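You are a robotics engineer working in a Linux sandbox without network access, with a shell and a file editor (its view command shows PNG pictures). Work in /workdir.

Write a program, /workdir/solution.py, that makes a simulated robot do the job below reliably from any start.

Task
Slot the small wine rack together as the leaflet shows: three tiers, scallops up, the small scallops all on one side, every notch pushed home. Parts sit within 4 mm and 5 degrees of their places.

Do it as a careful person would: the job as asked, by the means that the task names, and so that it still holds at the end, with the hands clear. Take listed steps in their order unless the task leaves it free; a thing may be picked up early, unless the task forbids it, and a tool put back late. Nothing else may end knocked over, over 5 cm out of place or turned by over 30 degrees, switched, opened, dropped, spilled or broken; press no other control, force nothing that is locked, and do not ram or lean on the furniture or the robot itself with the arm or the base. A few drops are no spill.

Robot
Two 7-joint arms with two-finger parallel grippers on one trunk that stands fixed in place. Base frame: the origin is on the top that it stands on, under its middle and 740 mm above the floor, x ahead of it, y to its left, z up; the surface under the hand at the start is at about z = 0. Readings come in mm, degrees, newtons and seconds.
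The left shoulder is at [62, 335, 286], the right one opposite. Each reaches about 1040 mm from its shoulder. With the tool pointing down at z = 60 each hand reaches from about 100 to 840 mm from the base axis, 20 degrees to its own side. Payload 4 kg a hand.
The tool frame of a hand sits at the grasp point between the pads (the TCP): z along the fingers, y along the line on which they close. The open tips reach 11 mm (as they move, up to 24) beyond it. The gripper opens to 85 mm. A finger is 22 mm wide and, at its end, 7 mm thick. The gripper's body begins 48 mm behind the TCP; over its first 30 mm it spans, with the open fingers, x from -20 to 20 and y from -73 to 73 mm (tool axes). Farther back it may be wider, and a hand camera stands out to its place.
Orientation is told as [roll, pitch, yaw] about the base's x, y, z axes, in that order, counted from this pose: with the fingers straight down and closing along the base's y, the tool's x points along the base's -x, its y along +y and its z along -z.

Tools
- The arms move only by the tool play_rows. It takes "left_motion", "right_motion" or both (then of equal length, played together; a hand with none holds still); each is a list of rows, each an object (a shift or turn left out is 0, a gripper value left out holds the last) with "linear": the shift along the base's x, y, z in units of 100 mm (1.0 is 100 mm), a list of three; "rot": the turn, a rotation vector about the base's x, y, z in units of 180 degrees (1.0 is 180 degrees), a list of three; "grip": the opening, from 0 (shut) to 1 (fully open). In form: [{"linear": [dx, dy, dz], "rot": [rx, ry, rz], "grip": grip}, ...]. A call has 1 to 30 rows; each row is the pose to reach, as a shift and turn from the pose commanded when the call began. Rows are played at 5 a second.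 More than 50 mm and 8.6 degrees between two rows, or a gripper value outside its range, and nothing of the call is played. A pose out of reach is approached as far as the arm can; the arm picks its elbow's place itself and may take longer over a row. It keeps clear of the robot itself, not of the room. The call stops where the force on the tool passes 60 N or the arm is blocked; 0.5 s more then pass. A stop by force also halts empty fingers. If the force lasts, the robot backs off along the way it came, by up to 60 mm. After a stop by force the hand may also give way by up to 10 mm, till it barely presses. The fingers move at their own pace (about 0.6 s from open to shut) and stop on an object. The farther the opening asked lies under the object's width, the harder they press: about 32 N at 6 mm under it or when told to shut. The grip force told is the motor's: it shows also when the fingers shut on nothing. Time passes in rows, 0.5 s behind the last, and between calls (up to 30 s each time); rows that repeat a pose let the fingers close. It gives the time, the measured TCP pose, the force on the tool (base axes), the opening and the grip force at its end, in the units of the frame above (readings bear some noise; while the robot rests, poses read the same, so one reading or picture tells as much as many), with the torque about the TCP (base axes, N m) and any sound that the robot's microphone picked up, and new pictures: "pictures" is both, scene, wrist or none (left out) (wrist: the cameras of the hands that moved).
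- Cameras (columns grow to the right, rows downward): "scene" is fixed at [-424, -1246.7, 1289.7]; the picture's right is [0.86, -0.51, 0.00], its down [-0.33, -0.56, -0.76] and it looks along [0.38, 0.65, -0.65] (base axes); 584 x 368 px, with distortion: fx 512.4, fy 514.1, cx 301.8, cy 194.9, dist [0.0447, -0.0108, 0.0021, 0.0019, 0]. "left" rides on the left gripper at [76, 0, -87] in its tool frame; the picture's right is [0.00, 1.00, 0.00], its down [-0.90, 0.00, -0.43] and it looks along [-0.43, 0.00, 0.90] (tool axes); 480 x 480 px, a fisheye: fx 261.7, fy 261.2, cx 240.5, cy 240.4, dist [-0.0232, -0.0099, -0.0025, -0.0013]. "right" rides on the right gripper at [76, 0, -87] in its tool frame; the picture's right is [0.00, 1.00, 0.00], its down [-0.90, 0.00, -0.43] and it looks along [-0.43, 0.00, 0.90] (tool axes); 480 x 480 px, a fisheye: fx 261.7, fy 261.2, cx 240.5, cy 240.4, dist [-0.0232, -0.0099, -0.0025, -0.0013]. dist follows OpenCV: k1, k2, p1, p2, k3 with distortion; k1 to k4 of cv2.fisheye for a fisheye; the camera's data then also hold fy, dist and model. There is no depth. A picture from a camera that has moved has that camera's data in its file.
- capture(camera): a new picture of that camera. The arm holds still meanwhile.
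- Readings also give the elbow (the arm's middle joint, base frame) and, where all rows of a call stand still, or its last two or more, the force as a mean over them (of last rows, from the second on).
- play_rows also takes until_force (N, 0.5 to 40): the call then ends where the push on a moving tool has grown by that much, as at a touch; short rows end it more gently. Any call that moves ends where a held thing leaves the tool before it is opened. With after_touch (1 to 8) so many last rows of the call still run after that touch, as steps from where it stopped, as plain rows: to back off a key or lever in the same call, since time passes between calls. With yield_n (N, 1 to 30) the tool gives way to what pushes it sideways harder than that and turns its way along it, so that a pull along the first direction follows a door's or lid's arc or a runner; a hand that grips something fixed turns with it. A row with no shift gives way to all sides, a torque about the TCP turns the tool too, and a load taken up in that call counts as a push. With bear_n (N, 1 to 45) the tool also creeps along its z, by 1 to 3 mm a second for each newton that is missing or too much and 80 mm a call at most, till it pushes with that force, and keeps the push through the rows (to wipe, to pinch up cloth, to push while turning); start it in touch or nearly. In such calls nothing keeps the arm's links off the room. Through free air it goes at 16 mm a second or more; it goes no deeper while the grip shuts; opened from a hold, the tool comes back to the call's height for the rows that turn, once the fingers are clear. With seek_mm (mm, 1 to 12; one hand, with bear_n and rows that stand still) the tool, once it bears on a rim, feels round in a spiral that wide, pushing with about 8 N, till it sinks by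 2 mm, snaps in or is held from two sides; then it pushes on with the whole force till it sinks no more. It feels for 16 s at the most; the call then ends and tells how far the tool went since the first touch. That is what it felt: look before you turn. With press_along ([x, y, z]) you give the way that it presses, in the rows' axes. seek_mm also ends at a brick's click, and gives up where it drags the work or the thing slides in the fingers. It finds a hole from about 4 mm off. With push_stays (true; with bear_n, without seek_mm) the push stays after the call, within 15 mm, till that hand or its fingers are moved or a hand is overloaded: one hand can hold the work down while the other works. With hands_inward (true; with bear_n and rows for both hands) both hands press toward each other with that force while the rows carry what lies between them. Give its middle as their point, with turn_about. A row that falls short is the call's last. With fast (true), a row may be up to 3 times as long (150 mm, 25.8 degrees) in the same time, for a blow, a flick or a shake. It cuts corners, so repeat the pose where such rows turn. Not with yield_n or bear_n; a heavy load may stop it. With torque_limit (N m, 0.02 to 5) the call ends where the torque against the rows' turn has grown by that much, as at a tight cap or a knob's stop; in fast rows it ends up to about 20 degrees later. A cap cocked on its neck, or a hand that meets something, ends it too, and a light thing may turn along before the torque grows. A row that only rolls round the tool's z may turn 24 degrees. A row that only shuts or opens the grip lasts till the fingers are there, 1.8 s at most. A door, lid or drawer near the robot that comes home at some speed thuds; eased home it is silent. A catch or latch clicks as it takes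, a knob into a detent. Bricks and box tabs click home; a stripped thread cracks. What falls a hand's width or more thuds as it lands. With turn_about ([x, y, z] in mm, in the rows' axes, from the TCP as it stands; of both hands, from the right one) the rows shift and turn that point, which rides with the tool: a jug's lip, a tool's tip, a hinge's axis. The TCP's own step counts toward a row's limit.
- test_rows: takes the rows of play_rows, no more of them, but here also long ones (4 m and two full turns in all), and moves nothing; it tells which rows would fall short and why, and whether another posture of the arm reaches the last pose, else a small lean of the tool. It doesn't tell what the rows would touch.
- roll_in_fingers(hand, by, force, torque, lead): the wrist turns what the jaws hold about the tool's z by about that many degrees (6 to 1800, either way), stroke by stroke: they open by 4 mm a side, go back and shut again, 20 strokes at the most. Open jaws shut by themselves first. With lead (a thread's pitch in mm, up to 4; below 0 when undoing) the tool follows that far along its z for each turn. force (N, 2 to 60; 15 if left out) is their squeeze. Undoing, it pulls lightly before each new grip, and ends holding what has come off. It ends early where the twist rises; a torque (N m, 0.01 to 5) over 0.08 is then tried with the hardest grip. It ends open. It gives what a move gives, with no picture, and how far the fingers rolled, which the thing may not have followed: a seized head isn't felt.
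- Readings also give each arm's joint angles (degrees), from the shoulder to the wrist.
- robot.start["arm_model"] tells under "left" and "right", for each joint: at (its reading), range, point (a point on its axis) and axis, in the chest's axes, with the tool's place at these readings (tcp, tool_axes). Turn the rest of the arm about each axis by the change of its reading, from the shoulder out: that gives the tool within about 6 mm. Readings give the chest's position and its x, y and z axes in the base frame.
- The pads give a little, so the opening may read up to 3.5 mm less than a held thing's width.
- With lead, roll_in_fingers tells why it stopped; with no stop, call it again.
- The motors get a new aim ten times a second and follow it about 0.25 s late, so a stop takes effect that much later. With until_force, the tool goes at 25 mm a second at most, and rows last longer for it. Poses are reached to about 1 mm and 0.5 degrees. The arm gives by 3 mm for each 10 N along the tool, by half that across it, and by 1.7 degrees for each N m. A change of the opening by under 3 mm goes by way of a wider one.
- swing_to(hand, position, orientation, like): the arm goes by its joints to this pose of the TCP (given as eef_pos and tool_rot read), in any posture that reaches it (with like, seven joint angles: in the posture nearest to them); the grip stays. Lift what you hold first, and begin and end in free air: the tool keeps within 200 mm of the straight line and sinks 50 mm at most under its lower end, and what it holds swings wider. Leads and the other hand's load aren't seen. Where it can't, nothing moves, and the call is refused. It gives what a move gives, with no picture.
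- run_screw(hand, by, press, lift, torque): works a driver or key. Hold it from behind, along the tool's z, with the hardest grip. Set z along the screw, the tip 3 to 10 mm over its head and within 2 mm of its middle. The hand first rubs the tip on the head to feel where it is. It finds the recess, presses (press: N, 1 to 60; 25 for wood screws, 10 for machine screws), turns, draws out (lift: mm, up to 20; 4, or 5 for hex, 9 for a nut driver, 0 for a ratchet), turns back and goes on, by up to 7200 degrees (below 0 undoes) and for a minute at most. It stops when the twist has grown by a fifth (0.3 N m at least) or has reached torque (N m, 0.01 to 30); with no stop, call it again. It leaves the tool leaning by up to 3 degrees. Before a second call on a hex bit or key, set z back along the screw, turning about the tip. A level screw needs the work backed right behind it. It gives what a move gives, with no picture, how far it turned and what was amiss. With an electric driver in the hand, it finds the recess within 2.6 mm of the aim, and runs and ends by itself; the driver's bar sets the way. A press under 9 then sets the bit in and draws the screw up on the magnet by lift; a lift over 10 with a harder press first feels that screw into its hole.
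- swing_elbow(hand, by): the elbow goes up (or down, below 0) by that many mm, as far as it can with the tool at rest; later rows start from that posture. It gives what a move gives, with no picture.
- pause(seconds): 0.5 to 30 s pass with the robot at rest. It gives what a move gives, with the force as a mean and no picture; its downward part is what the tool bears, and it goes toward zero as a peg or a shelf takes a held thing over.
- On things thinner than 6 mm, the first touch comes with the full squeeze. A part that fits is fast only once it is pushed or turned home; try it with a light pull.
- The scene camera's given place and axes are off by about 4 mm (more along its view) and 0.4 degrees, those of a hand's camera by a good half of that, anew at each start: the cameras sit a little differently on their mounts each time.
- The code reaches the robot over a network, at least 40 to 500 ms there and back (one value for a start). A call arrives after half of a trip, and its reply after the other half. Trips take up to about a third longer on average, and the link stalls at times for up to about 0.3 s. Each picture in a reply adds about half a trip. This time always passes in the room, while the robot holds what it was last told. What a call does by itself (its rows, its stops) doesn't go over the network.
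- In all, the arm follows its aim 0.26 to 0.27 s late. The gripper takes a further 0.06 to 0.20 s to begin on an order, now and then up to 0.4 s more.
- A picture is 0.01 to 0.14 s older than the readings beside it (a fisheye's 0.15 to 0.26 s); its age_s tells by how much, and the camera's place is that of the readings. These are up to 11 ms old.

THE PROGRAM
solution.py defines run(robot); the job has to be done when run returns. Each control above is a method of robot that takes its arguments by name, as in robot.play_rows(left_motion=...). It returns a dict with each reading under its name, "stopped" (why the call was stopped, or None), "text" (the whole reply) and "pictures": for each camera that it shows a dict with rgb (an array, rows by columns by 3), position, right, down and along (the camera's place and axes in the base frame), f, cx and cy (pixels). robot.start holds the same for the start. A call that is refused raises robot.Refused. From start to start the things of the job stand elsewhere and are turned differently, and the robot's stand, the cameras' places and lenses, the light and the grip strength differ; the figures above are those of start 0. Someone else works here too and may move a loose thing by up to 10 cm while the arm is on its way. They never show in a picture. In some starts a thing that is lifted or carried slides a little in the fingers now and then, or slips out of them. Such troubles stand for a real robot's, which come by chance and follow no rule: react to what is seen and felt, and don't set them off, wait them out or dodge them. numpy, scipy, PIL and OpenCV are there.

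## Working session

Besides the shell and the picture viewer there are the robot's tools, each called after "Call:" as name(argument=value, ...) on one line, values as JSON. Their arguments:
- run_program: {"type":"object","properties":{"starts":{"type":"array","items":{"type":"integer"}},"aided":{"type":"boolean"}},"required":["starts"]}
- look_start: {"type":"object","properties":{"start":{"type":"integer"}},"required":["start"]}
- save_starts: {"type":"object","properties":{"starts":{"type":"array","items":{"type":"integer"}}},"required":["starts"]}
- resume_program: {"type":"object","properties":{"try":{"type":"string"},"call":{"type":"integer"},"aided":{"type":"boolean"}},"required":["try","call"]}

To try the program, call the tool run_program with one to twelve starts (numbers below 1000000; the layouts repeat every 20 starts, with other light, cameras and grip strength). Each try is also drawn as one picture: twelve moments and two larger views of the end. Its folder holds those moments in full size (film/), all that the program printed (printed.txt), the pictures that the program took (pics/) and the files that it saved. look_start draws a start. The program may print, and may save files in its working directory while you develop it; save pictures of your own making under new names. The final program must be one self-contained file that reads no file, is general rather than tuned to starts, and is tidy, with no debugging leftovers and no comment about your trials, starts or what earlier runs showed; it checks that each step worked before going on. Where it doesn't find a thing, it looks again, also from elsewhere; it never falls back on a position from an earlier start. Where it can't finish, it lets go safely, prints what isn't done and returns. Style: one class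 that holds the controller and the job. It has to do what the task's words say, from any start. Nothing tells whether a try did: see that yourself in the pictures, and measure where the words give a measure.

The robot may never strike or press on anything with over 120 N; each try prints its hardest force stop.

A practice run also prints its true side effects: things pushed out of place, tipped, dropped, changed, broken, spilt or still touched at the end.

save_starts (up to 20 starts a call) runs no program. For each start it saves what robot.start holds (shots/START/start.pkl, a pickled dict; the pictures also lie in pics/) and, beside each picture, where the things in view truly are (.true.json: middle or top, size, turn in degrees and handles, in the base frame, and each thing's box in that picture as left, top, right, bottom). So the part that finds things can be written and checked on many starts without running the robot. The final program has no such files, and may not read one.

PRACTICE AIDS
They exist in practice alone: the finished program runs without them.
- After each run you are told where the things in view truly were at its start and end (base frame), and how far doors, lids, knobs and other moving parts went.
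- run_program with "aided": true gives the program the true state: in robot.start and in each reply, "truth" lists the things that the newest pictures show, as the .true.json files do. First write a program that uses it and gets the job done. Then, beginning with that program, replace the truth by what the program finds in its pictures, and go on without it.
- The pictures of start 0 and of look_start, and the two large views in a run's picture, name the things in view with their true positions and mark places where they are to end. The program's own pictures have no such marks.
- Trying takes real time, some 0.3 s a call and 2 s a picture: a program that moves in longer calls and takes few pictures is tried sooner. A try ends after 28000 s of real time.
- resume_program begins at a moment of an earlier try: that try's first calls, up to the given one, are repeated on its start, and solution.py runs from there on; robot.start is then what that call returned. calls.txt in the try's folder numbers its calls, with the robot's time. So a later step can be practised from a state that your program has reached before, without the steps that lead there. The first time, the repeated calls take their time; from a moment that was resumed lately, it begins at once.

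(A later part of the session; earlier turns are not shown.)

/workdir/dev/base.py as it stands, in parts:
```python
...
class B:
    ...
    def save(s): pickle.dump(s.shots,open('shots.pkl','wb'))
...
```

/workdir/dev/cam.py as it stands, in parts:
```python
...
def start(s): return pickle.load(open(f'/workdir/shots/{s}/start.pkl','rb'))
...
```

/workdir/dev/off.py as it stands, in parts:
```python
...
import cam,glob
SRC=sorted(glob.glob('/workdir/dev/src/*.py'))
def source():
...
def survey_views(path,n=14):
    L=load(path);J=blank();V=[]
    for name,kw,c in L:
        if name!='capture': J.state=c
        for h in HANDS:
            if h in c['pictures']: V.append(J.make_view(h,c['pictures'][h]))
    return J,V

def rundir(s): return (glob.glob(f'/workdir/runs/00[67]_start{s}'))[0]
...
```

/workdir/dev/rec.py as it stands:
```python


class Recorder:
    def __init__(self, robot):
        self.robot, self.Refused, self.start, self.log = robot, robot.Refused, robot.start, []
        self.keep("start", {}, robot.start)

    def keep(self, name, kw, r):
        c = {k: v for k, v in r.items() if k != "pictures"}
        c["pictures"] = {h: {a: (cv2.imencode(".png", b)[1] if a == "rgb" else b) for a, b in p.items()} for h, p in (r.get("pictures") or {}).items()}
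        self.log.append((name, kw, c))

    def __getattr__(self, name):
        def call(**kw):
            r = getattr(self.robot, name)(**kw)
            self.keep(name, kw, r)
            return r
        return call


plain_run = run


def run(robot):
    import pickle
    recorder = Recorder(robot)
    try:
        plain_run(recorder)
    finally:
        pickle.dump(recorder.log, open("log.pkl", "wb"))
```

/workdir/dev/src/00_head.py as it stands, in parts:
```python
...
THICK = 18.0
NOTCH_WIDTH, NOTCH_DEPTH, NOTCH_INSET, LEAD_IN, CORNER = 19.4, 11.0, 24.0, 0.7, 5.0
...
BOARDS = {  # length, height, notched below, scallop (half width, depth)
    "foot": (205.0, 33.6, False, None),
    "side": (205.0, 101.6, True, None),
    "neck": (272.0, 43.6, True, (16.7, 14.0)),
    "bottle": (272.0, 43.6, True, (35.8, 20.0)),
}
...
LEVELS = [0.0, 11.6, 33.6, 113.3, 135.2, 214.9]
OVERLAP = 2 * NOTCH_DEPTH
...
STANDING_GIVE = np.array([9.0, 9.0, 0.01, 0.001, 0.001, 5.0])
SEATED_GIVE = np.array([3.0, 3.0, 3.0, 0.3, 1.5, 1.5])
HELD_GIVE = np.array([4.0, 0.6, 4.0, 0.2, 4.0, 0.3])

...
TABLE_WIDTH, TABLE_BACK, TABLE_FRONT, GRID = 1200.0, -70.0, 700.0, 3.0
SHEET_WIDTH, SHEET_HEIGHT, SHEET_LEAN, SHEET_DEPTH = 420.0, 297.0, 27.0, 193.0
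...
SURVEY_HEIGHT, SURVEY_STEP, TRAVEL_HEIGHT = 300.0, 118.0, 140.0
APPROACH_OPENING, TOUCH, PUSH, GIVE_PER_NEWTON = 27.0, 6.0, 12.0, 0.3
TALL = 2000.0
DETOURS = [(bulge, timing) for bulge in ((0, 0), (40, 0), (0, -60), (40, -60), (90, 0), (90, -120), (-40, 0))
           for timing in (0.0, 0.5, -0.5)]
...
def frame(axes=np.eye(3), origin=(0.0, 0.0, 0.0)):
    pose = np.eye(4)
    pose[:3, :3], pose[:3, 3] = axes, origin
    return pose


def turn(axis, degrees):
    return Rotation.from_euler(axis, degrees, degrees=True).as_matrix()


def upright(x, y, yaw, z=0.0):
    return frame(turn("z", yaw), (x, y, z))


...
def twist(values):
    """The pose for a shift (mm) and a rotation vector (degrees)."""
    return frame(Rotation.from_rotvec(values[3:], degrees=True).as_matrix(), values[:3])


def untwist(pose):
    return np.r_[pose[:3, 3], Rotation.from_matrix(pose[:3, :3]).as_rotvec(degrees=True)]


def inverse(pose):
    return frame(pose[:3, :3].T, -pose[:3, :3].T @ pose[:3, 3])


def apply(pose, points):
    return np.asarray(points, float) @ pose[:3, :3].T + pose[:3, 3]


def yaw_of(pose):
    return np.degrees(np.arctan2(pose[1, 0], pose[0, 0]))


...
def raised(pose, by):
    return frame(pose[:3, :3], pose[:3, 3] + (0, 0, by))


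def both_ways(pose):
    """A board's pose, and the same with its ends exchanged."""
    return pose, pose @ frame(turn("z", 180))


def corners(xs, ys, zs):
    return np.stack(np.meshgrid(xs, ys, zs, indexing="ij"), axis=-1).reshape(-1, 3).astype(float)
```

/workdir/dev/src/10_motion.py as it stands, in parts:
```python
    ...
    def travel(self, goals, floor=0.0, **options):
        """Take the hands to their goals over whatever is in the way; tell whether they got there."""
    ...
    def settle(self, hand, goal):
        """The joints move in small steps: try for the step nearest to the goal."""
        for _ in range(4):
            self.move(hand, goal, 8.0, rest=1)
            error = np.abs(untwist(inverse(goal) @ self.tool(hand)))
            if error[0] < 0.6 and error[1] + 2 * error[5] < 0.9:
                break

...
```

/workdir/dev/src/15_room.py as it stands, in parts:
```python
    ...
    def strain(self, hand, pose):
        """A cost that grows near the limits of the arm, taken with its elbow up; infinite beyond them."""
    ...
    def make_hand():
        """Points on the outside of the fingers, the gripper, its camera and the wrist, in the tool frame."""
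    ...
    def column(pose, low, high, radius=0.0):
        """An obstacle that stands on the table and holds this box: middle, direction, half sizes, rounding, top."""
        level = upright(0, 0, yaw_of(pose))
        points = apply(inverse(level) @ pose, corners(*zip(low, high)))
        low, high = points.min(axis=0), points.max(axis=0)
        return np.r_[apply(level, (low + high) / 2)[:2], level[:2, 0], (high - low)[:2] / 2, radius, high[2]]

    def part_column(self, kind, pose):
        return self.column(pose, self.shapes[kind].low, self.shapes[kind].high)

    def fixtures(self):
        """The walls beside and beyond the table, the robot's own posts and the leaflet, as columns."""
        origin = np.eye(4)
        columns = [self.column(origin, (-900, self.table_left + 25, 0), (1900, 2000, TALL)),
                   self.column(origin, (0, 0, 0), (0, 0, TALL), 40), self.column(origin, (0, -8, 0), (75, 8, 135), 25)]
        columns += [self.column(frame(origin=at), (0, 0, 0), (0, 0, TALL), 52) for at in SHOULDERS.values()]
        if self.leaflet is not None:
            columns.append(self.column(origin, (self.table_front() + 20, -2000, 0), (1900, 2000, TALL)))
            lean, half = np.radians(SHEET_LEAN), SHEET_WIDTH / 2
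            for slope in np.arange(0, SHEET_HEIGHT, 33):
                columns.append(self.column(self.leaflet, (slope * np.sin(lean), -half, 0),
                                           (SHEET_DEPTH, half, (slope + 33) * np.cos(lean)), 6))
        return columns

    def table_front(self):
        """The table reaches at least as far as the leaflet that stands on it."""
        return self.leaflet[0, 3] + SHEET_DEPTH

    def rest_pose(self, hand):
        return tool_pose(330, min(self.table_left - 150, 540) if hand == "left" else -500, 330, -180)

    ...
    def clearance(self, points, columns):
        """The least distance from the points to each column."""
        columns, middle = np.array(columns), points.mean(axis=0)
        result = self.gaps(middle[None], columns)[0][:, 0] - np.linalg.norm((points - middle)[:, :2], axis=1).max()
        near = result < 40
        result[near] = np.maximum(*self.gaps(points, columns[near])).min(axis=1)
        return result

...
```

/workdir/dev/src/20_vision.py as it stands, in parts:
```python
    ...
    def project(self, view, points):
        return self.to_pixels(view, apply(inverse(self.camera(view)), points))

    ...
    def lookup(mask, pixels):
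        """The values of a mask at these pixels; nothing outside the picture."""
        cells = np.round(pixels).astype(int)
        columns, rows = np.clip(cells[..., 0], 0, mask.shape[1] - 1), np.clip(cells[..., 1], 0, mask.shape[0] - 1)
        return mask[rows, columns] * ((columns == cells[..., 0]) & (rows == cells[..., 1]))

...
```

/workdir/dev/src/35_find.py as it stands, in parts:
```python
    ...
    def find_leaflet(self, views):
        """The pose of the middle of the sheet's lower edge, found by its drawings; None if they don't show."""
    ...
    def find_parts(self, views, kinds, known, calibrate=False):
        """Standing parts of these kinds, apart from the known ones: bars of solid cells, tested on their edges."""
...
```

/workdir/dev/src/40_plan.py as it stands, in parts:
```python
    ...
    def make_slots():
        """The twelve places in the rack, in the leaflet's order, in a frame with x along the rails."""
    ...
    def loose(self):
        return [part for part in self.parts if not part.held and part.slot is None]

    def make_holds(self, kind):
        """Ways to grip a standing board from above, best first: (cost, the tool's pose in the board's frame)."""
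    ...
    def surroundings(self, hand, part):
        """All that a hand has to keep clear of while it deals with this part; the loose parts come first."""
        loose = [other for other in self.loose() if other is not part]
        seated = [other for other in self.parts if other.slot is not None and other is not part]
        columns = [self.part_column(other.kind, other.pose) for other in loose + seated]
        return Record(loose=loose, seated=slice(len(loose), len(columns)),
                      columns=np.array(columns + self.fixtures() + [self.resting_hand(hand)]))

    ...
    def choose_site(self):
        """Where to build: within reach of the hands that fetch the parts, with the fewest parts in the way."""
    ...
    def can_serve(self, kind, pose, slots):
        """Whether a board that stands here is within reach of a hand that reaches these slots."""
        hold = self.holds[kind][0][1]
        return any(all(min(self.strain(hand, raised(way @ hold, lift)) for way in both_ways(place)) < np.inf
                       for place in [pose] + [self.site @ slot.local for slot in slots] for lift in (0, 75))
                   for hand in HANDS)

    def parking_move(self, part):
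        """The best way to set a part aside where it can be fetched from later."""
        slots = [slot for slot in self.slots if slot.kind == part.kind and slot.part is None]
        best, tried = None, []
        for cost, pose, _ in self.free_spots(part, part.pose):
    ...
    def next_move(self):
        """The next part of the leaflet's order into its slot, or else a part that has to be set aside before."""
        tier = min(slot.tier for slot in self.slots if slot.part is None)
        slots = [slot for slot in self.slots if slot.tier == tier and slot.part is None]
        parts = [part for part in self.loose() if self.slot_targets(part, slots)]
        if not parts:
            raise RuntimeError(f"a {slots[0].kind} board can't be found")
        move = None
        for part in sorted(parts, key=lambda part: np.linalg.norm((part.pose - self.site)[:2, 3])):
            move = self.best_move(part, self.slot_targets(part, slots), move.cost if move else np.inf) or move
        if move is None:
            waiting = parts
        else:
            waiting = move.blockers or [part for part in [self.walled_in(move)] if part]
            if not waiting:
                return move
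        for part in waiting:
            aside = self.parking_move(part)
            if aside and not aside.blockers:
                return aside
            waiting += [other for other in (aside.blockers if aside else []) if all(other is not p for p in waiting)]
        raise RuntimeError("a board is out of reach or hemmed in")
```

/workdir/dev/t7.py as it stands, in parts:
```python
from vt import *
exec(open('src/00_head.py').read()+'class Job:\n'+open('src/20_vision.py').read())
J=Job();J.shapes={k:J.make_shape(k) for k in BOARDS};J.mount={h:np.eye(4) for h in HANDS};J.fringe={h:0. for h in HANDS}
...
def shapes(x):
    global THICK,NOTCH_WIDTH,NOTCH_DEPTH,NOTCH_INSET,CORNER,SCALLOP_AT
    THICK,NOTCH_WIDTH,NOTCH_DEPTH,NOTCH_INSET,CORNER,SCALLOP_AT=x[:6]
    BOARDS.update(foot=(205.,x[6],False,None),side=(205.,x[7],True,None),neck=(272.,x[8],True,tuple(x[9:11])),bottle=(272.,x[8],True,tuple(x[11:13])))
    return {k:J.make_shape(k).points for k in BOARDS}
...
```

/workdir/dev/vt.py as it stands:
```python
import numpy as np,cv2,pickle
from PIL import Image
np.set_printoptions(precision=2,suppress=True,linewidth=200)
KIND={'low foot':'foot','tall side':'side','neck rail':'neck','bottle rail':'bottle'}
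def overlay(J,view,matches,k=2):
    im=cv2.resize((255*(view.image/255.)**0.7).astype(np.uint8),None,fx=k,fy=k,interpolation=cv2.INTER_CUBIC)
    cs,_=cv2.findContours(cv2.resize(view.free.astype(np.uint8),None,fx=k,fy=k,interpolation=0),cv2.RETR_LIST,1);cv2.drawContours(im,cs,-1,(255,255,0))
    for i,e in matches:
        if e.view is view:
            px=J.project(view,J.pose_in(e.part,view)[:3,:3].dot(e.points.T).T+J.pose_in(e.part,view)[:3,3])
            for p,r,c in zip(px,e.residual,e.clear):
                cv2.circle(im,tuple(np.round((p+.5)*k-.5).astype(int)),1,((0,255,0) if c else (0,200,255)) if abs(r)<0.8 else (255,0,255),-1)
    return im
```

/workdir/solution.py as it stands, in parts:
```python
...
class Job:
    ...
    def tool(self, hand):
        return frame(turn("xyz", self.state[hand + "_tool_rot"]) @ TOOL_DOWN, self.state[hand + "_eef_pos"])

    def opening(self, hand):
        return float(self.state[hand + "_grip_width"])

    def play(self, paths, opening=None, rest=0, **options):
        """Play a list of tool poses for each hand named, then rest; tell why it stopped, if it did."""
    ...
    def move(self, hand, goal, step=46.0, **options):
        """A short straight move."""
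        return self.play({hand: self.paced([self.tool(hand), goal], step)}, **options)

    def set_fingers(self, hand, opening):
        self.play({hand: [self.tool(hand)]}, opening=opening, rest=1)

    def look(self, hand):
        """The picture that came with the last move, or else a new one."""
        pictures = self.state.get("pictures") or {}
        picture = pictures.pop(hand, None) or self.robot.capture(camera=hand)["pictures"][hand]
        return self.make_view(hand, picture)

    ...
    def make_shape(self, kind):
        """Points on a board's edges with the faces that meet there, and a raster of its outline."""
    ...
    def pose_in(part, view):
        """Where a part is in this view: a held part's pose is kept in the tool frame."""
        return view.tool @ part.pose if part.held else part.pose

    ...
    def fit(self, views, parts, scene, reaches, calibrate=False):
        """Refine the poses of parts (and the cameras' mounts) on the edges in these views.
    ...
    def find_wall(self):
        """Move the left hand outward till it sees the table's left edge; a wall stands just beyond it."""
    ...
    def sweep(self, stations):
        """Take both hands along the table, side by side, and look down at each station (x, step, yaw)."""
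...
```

View /workdir/view/a.png

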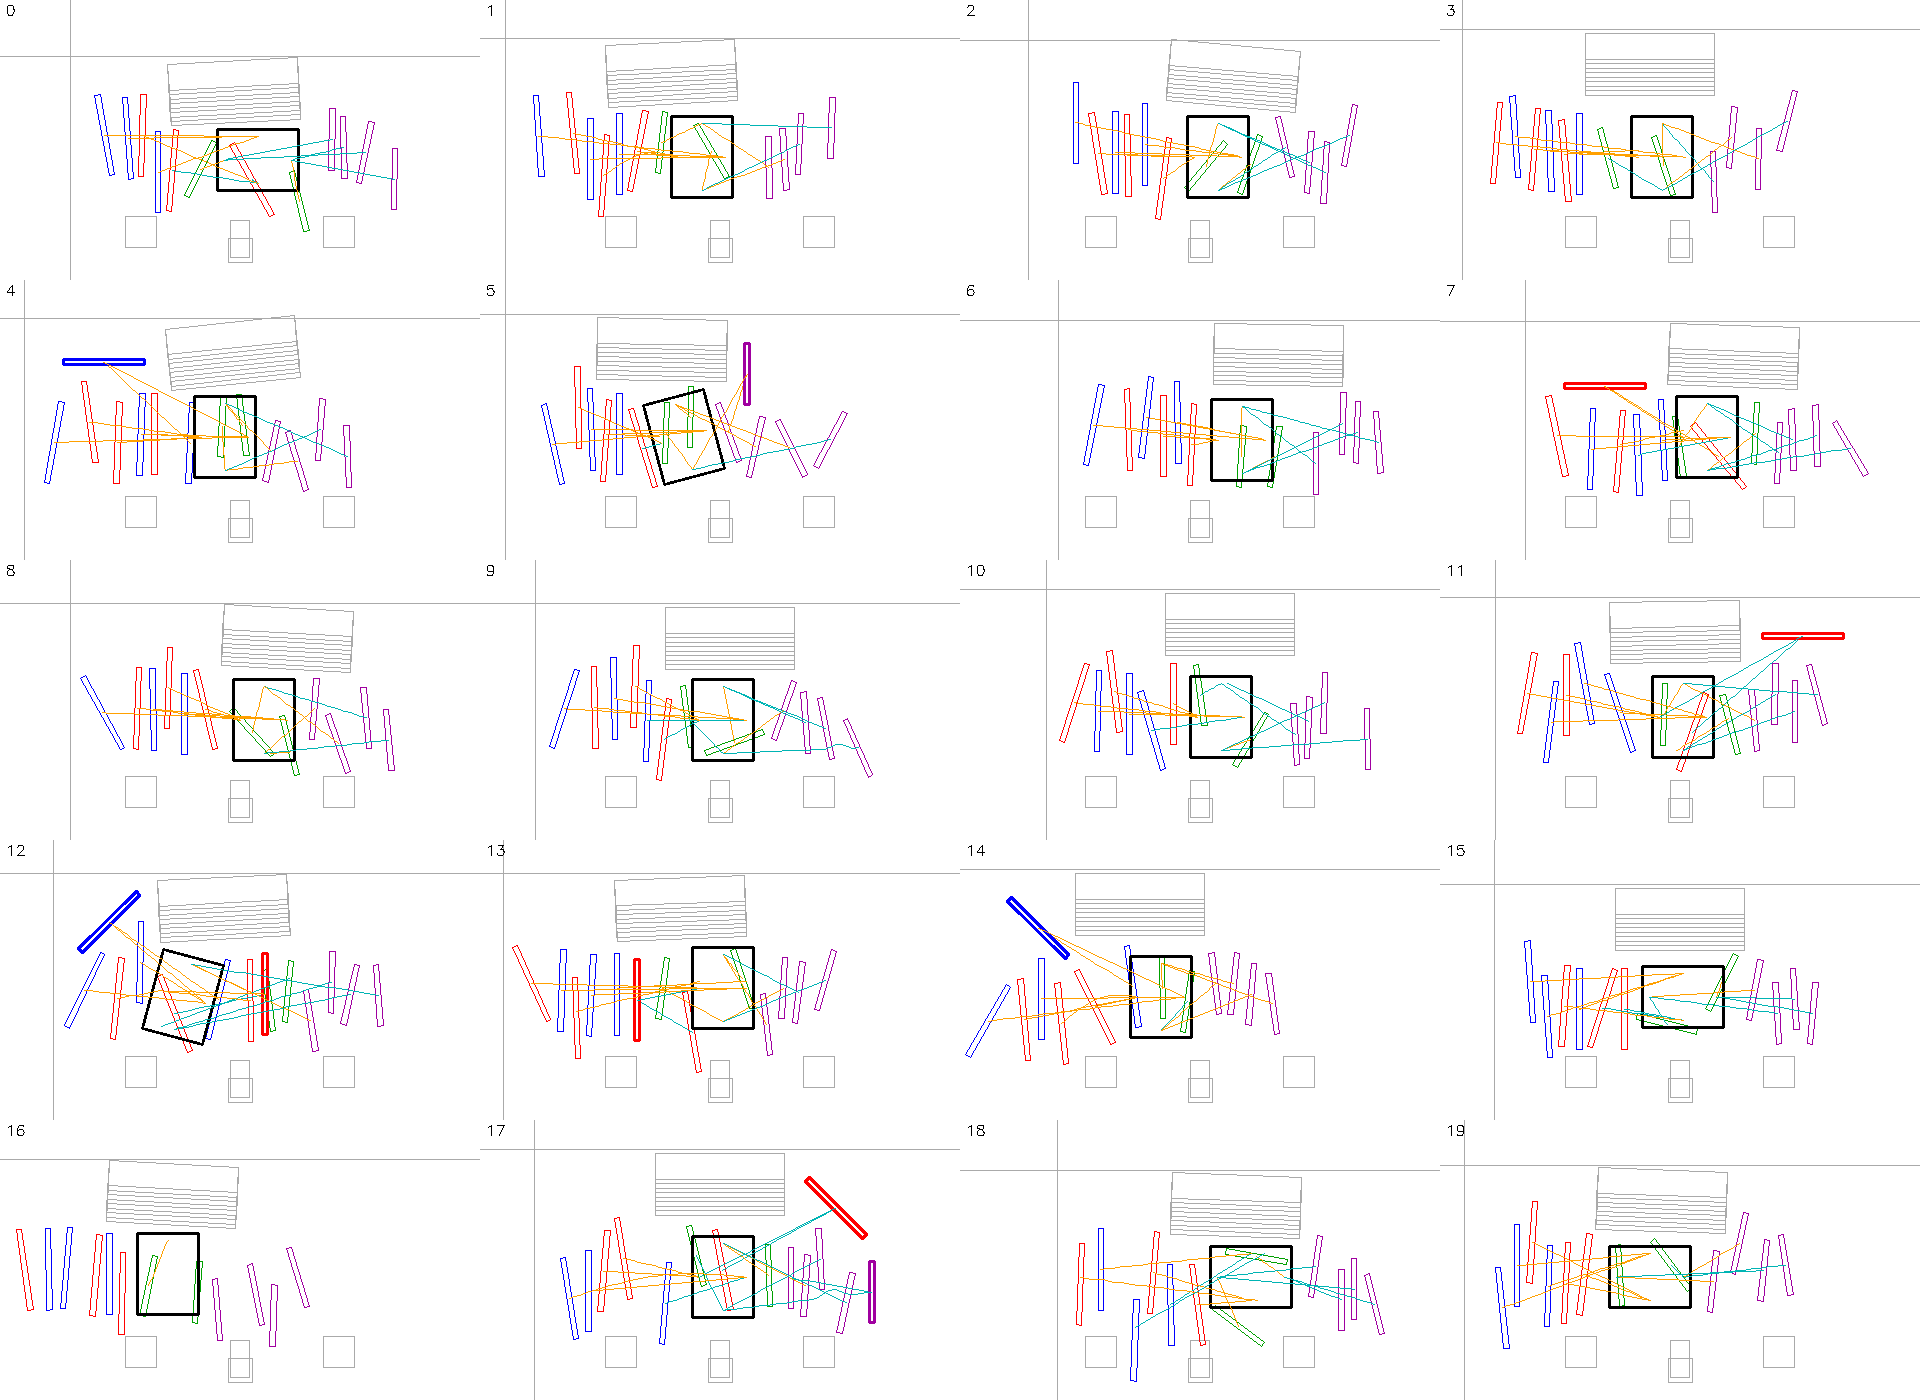

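```bash
cd /workdir/dev; cat > t15.py <<'EOF'
from off import *
VV=[]
for s in (4,5,1,15,3,17):
    J,V=survey_views(rundir(s))
    for v in V:
        sm=cv2.GaussianBlur(v.image,(0,0),.8)+4;b=np.log(sm[...,2]/sm[...,0]);b-=np.median(b[v.free&(v.light>.9)]);v.blue=(b>.13)&v.free
    VV+=V
out=[]
xs,zs=np.arange(-120,160,1.5),np.arange(330,0,-1.5);ys=np.arange(-90,90,3.)
G=corners(xs,ys,zs);n=0;w=0
for v in VV:
    px=J.project(v,G);n=n+J.lookup(v.free,px);w=w+J.lookup(v.blue,px)*1
S=((w/np.maximum(n,1))*(n>5)).reshape(len(xs),len(ys),len(zs))
a=cv2.resize((S.max(1).T**3*255).astype(np.uint8),None,fx=3,fy=3);a[::20,::20]=255
b=cv2.resize((S.max(0).T**3*255).astype(np.uint8),None,fx=6,fy=3);b[::20,::20]=255
for z in range(20,320,15):
    k=np.argmin(abs(zs-z));m=S[:,:,k]>.9
    if m.any(): print(z,'x',xs[m.any(1)][[0,-1]],'y',ys[m.any(0)][[0,-1]])
J,V=survey_views(rundir(18))
c=[cv2.resize((255*(v.image/255)**.7).astype(np.uint8),(660,660)) for v in (V[-10],)]
Image.fromarray(np.hstack([np.dstack([a]*3),np.dstack([b]*3)]+c)).save('../view/a.png')
EOF
python t15.py
```

```text
35 x [ 7.5 12. ] y [-3.  6.]
80 x [-120.    52.5] y [-12.  18.]
95 x [-106.5   63. ] y [-24.  21.]
110 x [-78.   73.5] y [-18.  21.]
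125 x [-25.5   9. ] y [-15.  15.]
140 x [-24.   6.] y [-12.  15.]
155 x [-25.5   7.5] y [-12.  15.]
170 x [-7.5 -4.5] y [-6. -3.]
```

View /workdir/view/a.png

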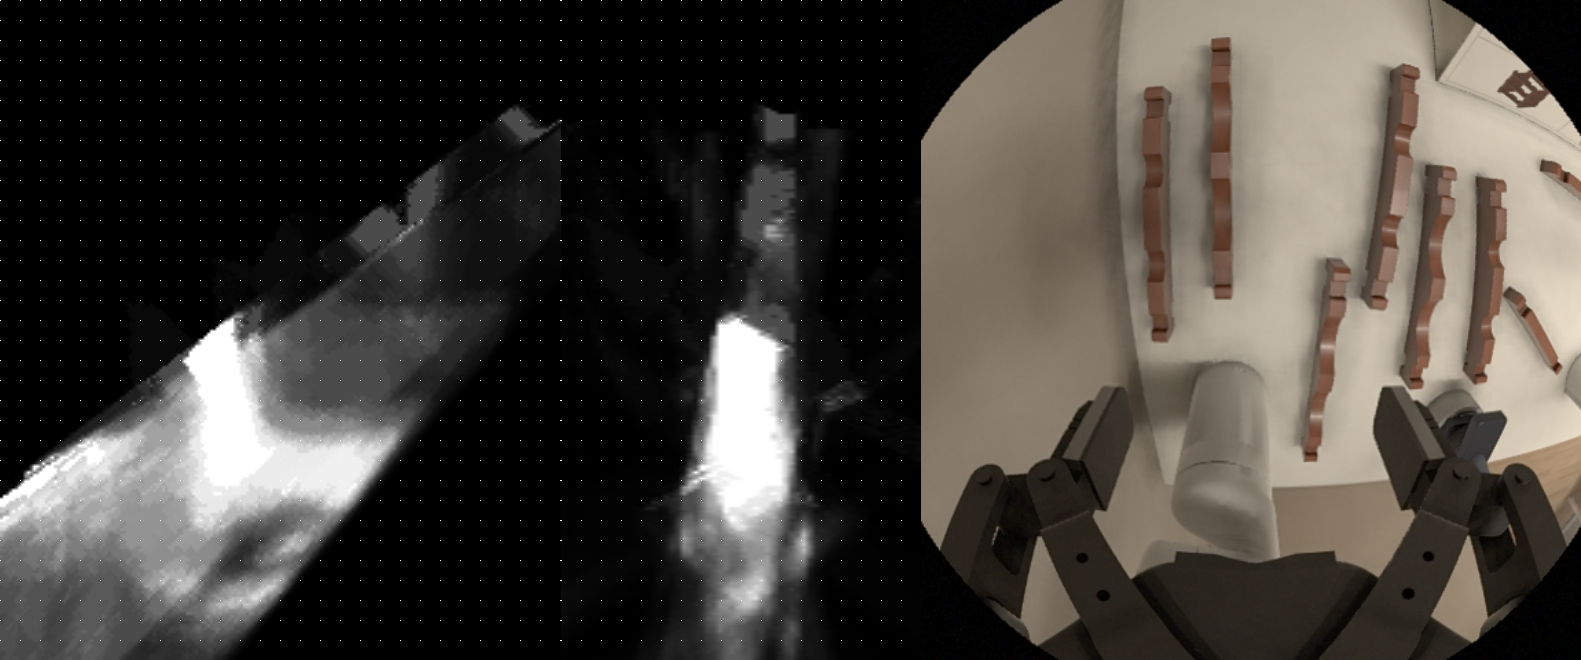

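```bash
cd /workdir/dev; python - <<'EOF'
p='src/15_room.py';s=open(p).read()
s=s.replace("self.column(origin, (0, 0, 0), (0, 0, TALL), 40), self.column(origin, (0, -8, 0), (75, 8, 135), 25)]","self.column(origin, (0, 0, 0), (0, 0, TALL), 45), self.column(origin, (0, -20, 0), (73, 20, 122), 5)]")
open(p,'w').write(s)
p='src/40_plan.py';s=open(p).read()
s=s.replace('''        """Whether a board that stands here is within reach of a hand that reaches these slots."""
        hold = self.holds[kind][0][1]
        return any(all(min(self.strain(hand, raised(way @ hold, lift)) for way in both_ways(place)) < np.inf
                       for place in [pose] + [self.site @ slot.local for slot in slots] for lift in (0, 75))
                   for hand in HANDS)

    def parking_move(self, part):
        """The best way to set a part aside where it can be fetched from later."""
        slots = [slot for slot in self.slots if slot.kind == part.kind and slot.part is None]
''','''        """Whether a board that stands here is within reach of a hand that reaches one of these slots."""
        hold = self.holds[kind][0][1]
        return any(all(min(self.strain(hand, raised(way @ hold, lift)) for way in both_ways(place)) < np.inf
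                       for place in (pose, self.site @ slot.local) for lift in (0, 75))
                   for hand in HANDS for slot in slots)

    def open_slots(self, kinds):
        """The empty slots for these kinds in the lowest tier that has any."""
        slots = [slot for slot in self.slots if slot.kind in kinds and slot.part is None]
        return [slot for slot in slots if slot.tier == slots[0].tier]

    def parking_move(self, part):
        """The best way to set a part aside where it can be fetched from later."""
        slots = self.open_slots([part.kind])
''')
s=s.replace('''        tier = min(slot.tier for slot in self.slots if slot.part is None)
        slots = [slot for slot in self.slots if slot.tier == tier and slot.part is None]
''','''        slots = self.open_slots(BOARDS)
''')
open(p,'w').write(s)
p='src/00_head.py';s=open(p).read()
s=s.replace('''TALL = 2000.0
''','''SWEEPS = [  # stations: x, step along the table, z, yaw
    [(280, 1, 300, -90)] + [(255, step, 300, -180) for step in range(5)] + [(255, 3.5, 180, -180)],
    [(380, step, 340, -180) for step in (3.5, 2.5, 1.5, 0.5)] + [(300, step, 340, -90) for step in (1.5, 3)]]
NUDGES = [(0, 0, 0), (0, 0, 0), (0, 1, 0), (0, -1, 0), (1, 0, 0), (-1, 0, 0), (0, 0, 0.5), (0, 0, -0.5)]
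TALL = 2000.0
''')
s=s.replace("SEATED_GIVE =","RACK_GIVE = np.array([2.0, 2.0, 0.01, 0.3, 0.001, 1.0])\nSEATED_GIVE =")
s=s.replace("HELD_GIVE =","FIRM_GIVE = np.array([1.0, 0.6, 0.01, 0.001, 0.001, 0.2])\nHELD_GIVE =")
open(p,'w').write(s)
EOF
cat >> src/35_find.py <<'EOF'

    def surprise(self, view):
        """How many pixels over the table show wood where nothing is known to be."""
        low, high = (TABLE_BACK + 60, self.table_left - TABLE_WIDTH + 30), (self.table_front(), self.table_left - 5)
        ring = corners(*zip(low, high), (0,))[[0, 1, 3, 2]]
        rim = np.vstack([np.linspace(a, b, 60) for a, b in zip(ring, np.roll(ring, -1, axis=0))])
        mask = np.zeros(view.wood.shape, np.uint8)
        cv2.fillPoly(mask, [np.int32(self.project(view, rim))], 1)
        lean = np.radians(SHEET_LEAN)
        sheet = self.leaflet @ frame(turn("y", SHEET_LEAN))
        pieces = [apply(sheet, corners((-15, 15), (y, y + 60), (z, z + 60)))
                  for y in np.arange(-SHEET_WIDTH / 2, SHEET_WIDTH / 2, 60) for z in np.arange(0, SHEET_HEIGHT, 60)]
        for part in self.parts:
            shape = self.shapes[part.kind]
            cuts = np.linspace(shape.low[0] - 3, shape.high[0] + 3, 7)
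            pieces += [apply(self.pose_in(part, view), corners(cuts[i:i + 2], (-12, 12), (0, shape.height + 2))) for i in range(6)]
        for piece in pieces:
            cv2.fillConvexPoly(mask, cv2.convexHull(np.int32(np.round(self.project(view, piece)))), 0)
        self.surprise_mask = mask * view.wood  #DBG
        return int(cv2.morphologyEx(mask * view.wood, cv2.MORPH_OPEN, np.ones((5, 5), np.uint8)).sum())
EOF
cat > src/50_job.py <<'EOF'

    # ------------------------------------------------------------------ the job

    def survey(self, views=()):
        """Look the table over and find every loose part anew; what isn't found is looked for from elsewhere."""
        first, views = not self.parts, list(views)
        seated = [part for part in self.parts if part.slot is not None]
        floor = max([0 if first else 300] + [self.part_column(part.kind, part.pose)[-1] + 80 for part in seated])
        for stations in SWEEPS:
            views += self.sweep([(x, step, max(z, floor), yaw) for x, step, z, yaw in stations])
            leaflet = self.find_leaflet(views)
            self.leaflet = self.leaflet if leaflet is None else leaflet
            kinds = [slot.kind for slot in self.slots if slot.part is None]
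            self.parts = seated + self.find_parts(views, kinds, seated, calibrate=first)
            print('survey', self.state['time'], len(self.parts), [(p.kind[0], *np.round(p.pose[:2, 3]).astype(int).tolist()) for p in self.loose()], round(min(p.match for p in self.loose()), 2))  #DBG
            if self.leaflet is not None and len(self.parts) == len(self.slots):
                break
        if self.leaflet is None:
            raise RuntimeError("the leaflet can't be found, so the hands can't keep clear of it")
        self.in_doubt = False

    def retire(self, hand):
        if np.abs(untwist(inverse(self.rest_pose(hand)) @ self.tool(hand))).max() > 5:
            self.travel({hand: self.rest_pose(hand)}, floor=TRAVEL_HEIGHT)

    def holding(self, hand):
        return abs(self.opening(hand) - THICK) < 3.5

    def pick(self, move):
        """Look at the part from above, take it, and tell whether it is in the hand."""
        hand, part = move.hand, move.part
        part.pose, part.give = move.source, STANDING_GIVE
        over = raised(part.pose @ move.hold, max(TRAVEL_HEIGHT - move.hold[2, 3], 70))
        self.in_doubt = True
        if not self.travel({hand: over}, floor=TRAVEL_HEIGHT, opening=APPROACH_OPENING, pictures=True):
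            return False
        view = self.look(hand)
        self.fit([view], [part], self.parts, (5, 3, 2))
        print('  pick', self.state['time'], untwist(inverse(move.source) @ part.pose)[[0, 1, 5]], round(part.match, 2), 'surprise', self.surprise(view))  #DBG
        if part.match < 0.45 or self.surprise(view) > 250:
            return False
        grip = part.pose @ move.hold
        columns = self.surroundings(hand, part).columns
        if self.clearance(apply(grip, self.hand_points), columns).min() < 1:
            self.in_doubt = False
            return False
        self.move(hand, raised(grip, max(self.shapes[part.kind].height, 44) + 32 - move.hold[2, 3]))
        if self.move(hand, grip, 10.0, until_force=TOUCH):
            print('  touched', untwist(inverse(grip) @ self.tool(hand)), self.state[hand + '_ft_force'])  #DBG
            self.move(hand, over)
            return False
        self.set_fingers(hand, 0)
        if not self.holding(hand):
            print('  width', self.opening(hand))  #DBG
            self.let_go(hand)
            return False
        self.in_doubt = False
        part.held, part.hold, part.pose = hand, move.hold, inverse(self.tool(hand)) @ part.pose
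        self.centre_in_fingers(part)
        return True

    @staticmethod
    def centre_in_fingers(part):
        """Between the pads a board can only shift and turn in its own plane."""
        part.pose = inverse(part.hold) @ twist(untwist(part.hold @ part.pose) * (1, 0, 1, 0, 1, 0))

    def follow_slide(self, view, part):
        """Measure how the part lies in the fingers now; tell whether that is clear."""
        self.centre_in_fingers(part)
        before, part.give = part.pose, HELD_GIVE
        self.fit([view], [part], self.parts, (6, 4, 3, 2))
        slide = untwist(inverse(before) @ part.pose)
        print('  held', slide, round(part.match, 2), part.expected, 'w', self.opening(part.held))  #DBG
        if abs(slide[2]) < 1.5 and abs(slide[4]) < 1.0:
            part.pose, part.give = before @ frame(origin=(slide[0], 0, 0)), FIRM_GIVE
            self.fit([view], [part], self.parts, (2, 2))
        return part.match > 0.4

    def let_go(self, hand):
        self.set_fingers(hand, APPROACH_OPENING)
        self.move(hand, raised(self.aim[hand], 55), 18.0)

    def supports(self, slot):
        return [other.part for other in self.slots if slot is not None and other.tier == slot.tier - 1]

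    def seat(self, slot, target, views):
        """Where a board belongs, going by the notches of the two that carry it; None if they aren't there."""
        supports = self.supports(slot)
        olds = [p.pose for p in supports]  #DBG
        for part in supports:
            part.pose, part.give = upright(*part.pose[:2, 3], yaw_of(part.pose), LEVELS[slot.tier - 1]), RACK_GIVE
        self.fit(views, supports, self.parts, (4, 3, 2))
        notches = []
        for part in supports:
            shape = self.shapes[part.kind]
            ends = apply(part.pose, corners(np.array([-1, 1]) * (shape.length / 2 - NOTCH_INSET), (0,), (shape.height - NOTCH_DEPTH,)))
            notches.append(ends[np.linalg.norm(ends - target[:3, 3], axis=1).argmin(), :2])
        line = (notches[0] - notches[1]) * np.sign((notches[0] - notches[1]) @ target[:2, 0])
        print('  seat', [(untwist(inverse(o) @ p.pose)[[0, 1, 3, 5]], round(p.match, 2), p.expected) for o, p in zip(olds, supports)], 'span', round(np.linalg.norm(line), 2))  #DBG
        if min(part.match for part in supports) < 0.25:
            return None
        return upright(*np.mean(notches, axis=0), np.degrees(np.arctan2(line[1], line[0])), LEVELS[slot.tier])

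    def misfit(self, part, target):
        """How far the held part's notches are from their places: along, across and in height."""
        reach = self.shapes[part.kind].length / 2 - NOTCH_INSET
        ends = corners((-reach, reach), (0,), (0,))
        return np.abs(apply(inverse(target) @ self.tool(part.held) @ part.pose, ends) - ends).max(axis=0)

    def lower(self, hand, part, target, overlap):
        """Go down till the part touches, and push it into its notches if it has any to enter."""
        goal = target @ inverse(part.pose)
        self.settle(hand, raised(goal, overlap + 3))
        t0, e0 = self.state['time'], untwist(inverse(target) @ self.tool(hand) @ part.pose)  #DBG
        self.move(hand, raised(goal, -5), 6.0, until_force=TOUCH)
        print('  down', t0, e0[[0, 1, 5]], untwist(inverse(target) @ self.tool(hand) @ part.pose), self.state[hand + '_ft_force'])  #DBG
        if overlap and self.holding(hand):
            self.play({hand: [self.aim[hand]]}, rest=4, bear_n=PUSH, press_along=[0, 0, -1])
            print('  bear', untwist(inverse(target) @ self.tool(hand) @ part.pose), self.state[hand + '_ft_force'], self.state[hand + '_moment'])  #DBG
        self.move(hand, raised(self.aim[hand], (self.tool(hand) - self.aim[hand])[2, 3]), pictures=True)

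    def place(self, hand, part, target, slot):
        """Carry the held part to its target and set it down or slot it in; tell whether it is there."""
        overlap = OVERLAP if self.supports(slot) else 0.0
        if not self.travel({hand: raised(target @ inverse(part.pose), overlap + 50)}, pictures=True):
            return False
        views = [self.look(hand)]
        if not (self.holding(hand) and self.follow_slide(views[0], part)):
            return False
        for attempt, (along, across, yaw) in enumerate(NUDGES):
            if overlap:
                self.move(hand, raised(target @ inverse(part.pose), overlap + 12), 20.0, rest=1, pictures=True)
                views[1:] = [self.look(hand)]
                if not (self.holding(hand) and self.follow_slide(views[1], part)):
                    return False
                target = self.seat(slot, target, views)
                if target is None:
                    return False
            self.lower(hand, part, target @ upright(along, across, yaw) if overlap else target, overlap)
            if not (self.holding(hand) and self.follow_slide(self.look(hand), part)):
                return False
            misfit = self.misfit(part, target)
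            print('  misfit', self.state['time'], misfit)  #DBG
            exact = slot is not None and slot.tier == 0 and len(self.open_slots(["foot"])) == 1
            if misfit[2] < 3.0 and misfit[1] < (0.7 + 0.25 * attempt if exact else 5.0):
                self.release(hand, part, slot, target[2, 3])
                return True
            self.move(hand, raised(self.aim[hand], 8 + overlap / 2), 8.0)
        return False

    def release(self, hand, part, slot, level):
        pose = self.tool(hand) @ part.pose
        part.held, part.slot, part.pose = None, slot, upright(*pose[:2, 3], yaw_of(pose), level)
        self.let_go(hand)
        if slot is not None:
            slot.part = part
            if len(self.open_slots(["foot"])) == 1:
                self.site = max((way @ inverse(slot.local) for way in both_ways(part.pose)),
                                key=lambda site: site[:2, 0] @ self.site[:2, 0])

    def carry_out(self, move):
        hand, part = move.hand, move.part
        print('MOVE', self.state['time'], part.kind, hand, part.pose[:2, 3], '->', move.target[:3, 3], 'slot' if move.slot else 'PARK', 'hold', move.hold[[0, 2], 3], round(np.degrees(np.arcsin(move.hold[0, 2]))), round(move.cost, 1))  #DBG
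        self.retire(HANDS[hand == "left"])
        if self.pick(move):
            self.move(hand, raised(self.aim[hand], 30), 15.0)
            if not self.place(hand, part, move.target, move.slot):
                raise RuntimeError("place failed")

    def work(self):
        np.set_printoptions(precision=1, suppress=True, linewidth=200, legacy='1.25')  #DBG
        try:
            self.survey([self.look("right")] + self.find_wall())
            self.choose_site()
            for _ in range(40):
                if not self.open_slots(BOARDS):
                    break
                if self.in_doubt:
                    self.survey()
                self.carry_out(self.next_move())
            for hand in HANDS:
                self.retire(hand)
            print("done", self.state['time'])
        except RuntimeError as problem:
            print("Not finished:", problem)
            self.debug_look()  #DBG

    def debug_look(self):  #DBG
        self.robot.pause(seconds=1.5)  #DBG
        for camera in ('left', 'right', 'scene'): self.robot.capture(camera=camera)  #DBG
EOF
cat > src/05_init.py <<'EOF'
    """The controller for both arms, and the job."""

    def __init__(self, robot):
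        self.robot, self.state = robot, dict(robot.start, pictures=dict(robot.start["pictures"]))
        self.shapes = {kind: self.make_shape(kind) for kind in BOARDS}
        self.holds = {kind: self.make_holds(kind) for kind in BOARDS}
        self.hand_points, self.slots = self.make_hand(), self.make_slots()
        self.aim = {hand: self.tool(hand) for hand in HANDS}
        self.mount = {hand: np.eye(4) for hand in HANDS}
        self.fringe = {hand: -0.4 for hand in HANDS}
        self.parts, self.leaflet, self.site, self.table_left = [], None, None, TALL
        self.in_doubt = False
EOF
cat > build.py <<'EOF'
import glob,sys,re
S=sorted(glob.glob('/workdir/dev/src/*.py'))
t=open(S[0]).read()+'class RackBuilder:\n'+''.join(open(f).read() for f in S[1:])+'\n\ndef run(robot):\n    RackBuilder(robot).work()\n'
if 'final' in sys.argv: t=''.join(l for l in t.splitlines(True) if '#DBG' not in l); t=re.sub(r'\n{4,}','\n\n\n',t)
else: t+=open('/workdir/dev/rec.py').read()
compile(t,'s','exec');open('/workdir/solution.py','w').write(t);print(len(t.splitlines()),'lines')
EOF
python build.py; python t14.py 16
```

```text
1227 lines
16 [320. 240.] 0 cost 3.2 t 0.2 3.1 fLt-15:3 PARK-sL:0 fR:3 bL:4 nLt-15:3 sL:3 sR:5 nL:3 bL:4 sL:5 sL:6 bL:5 nL:7
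```

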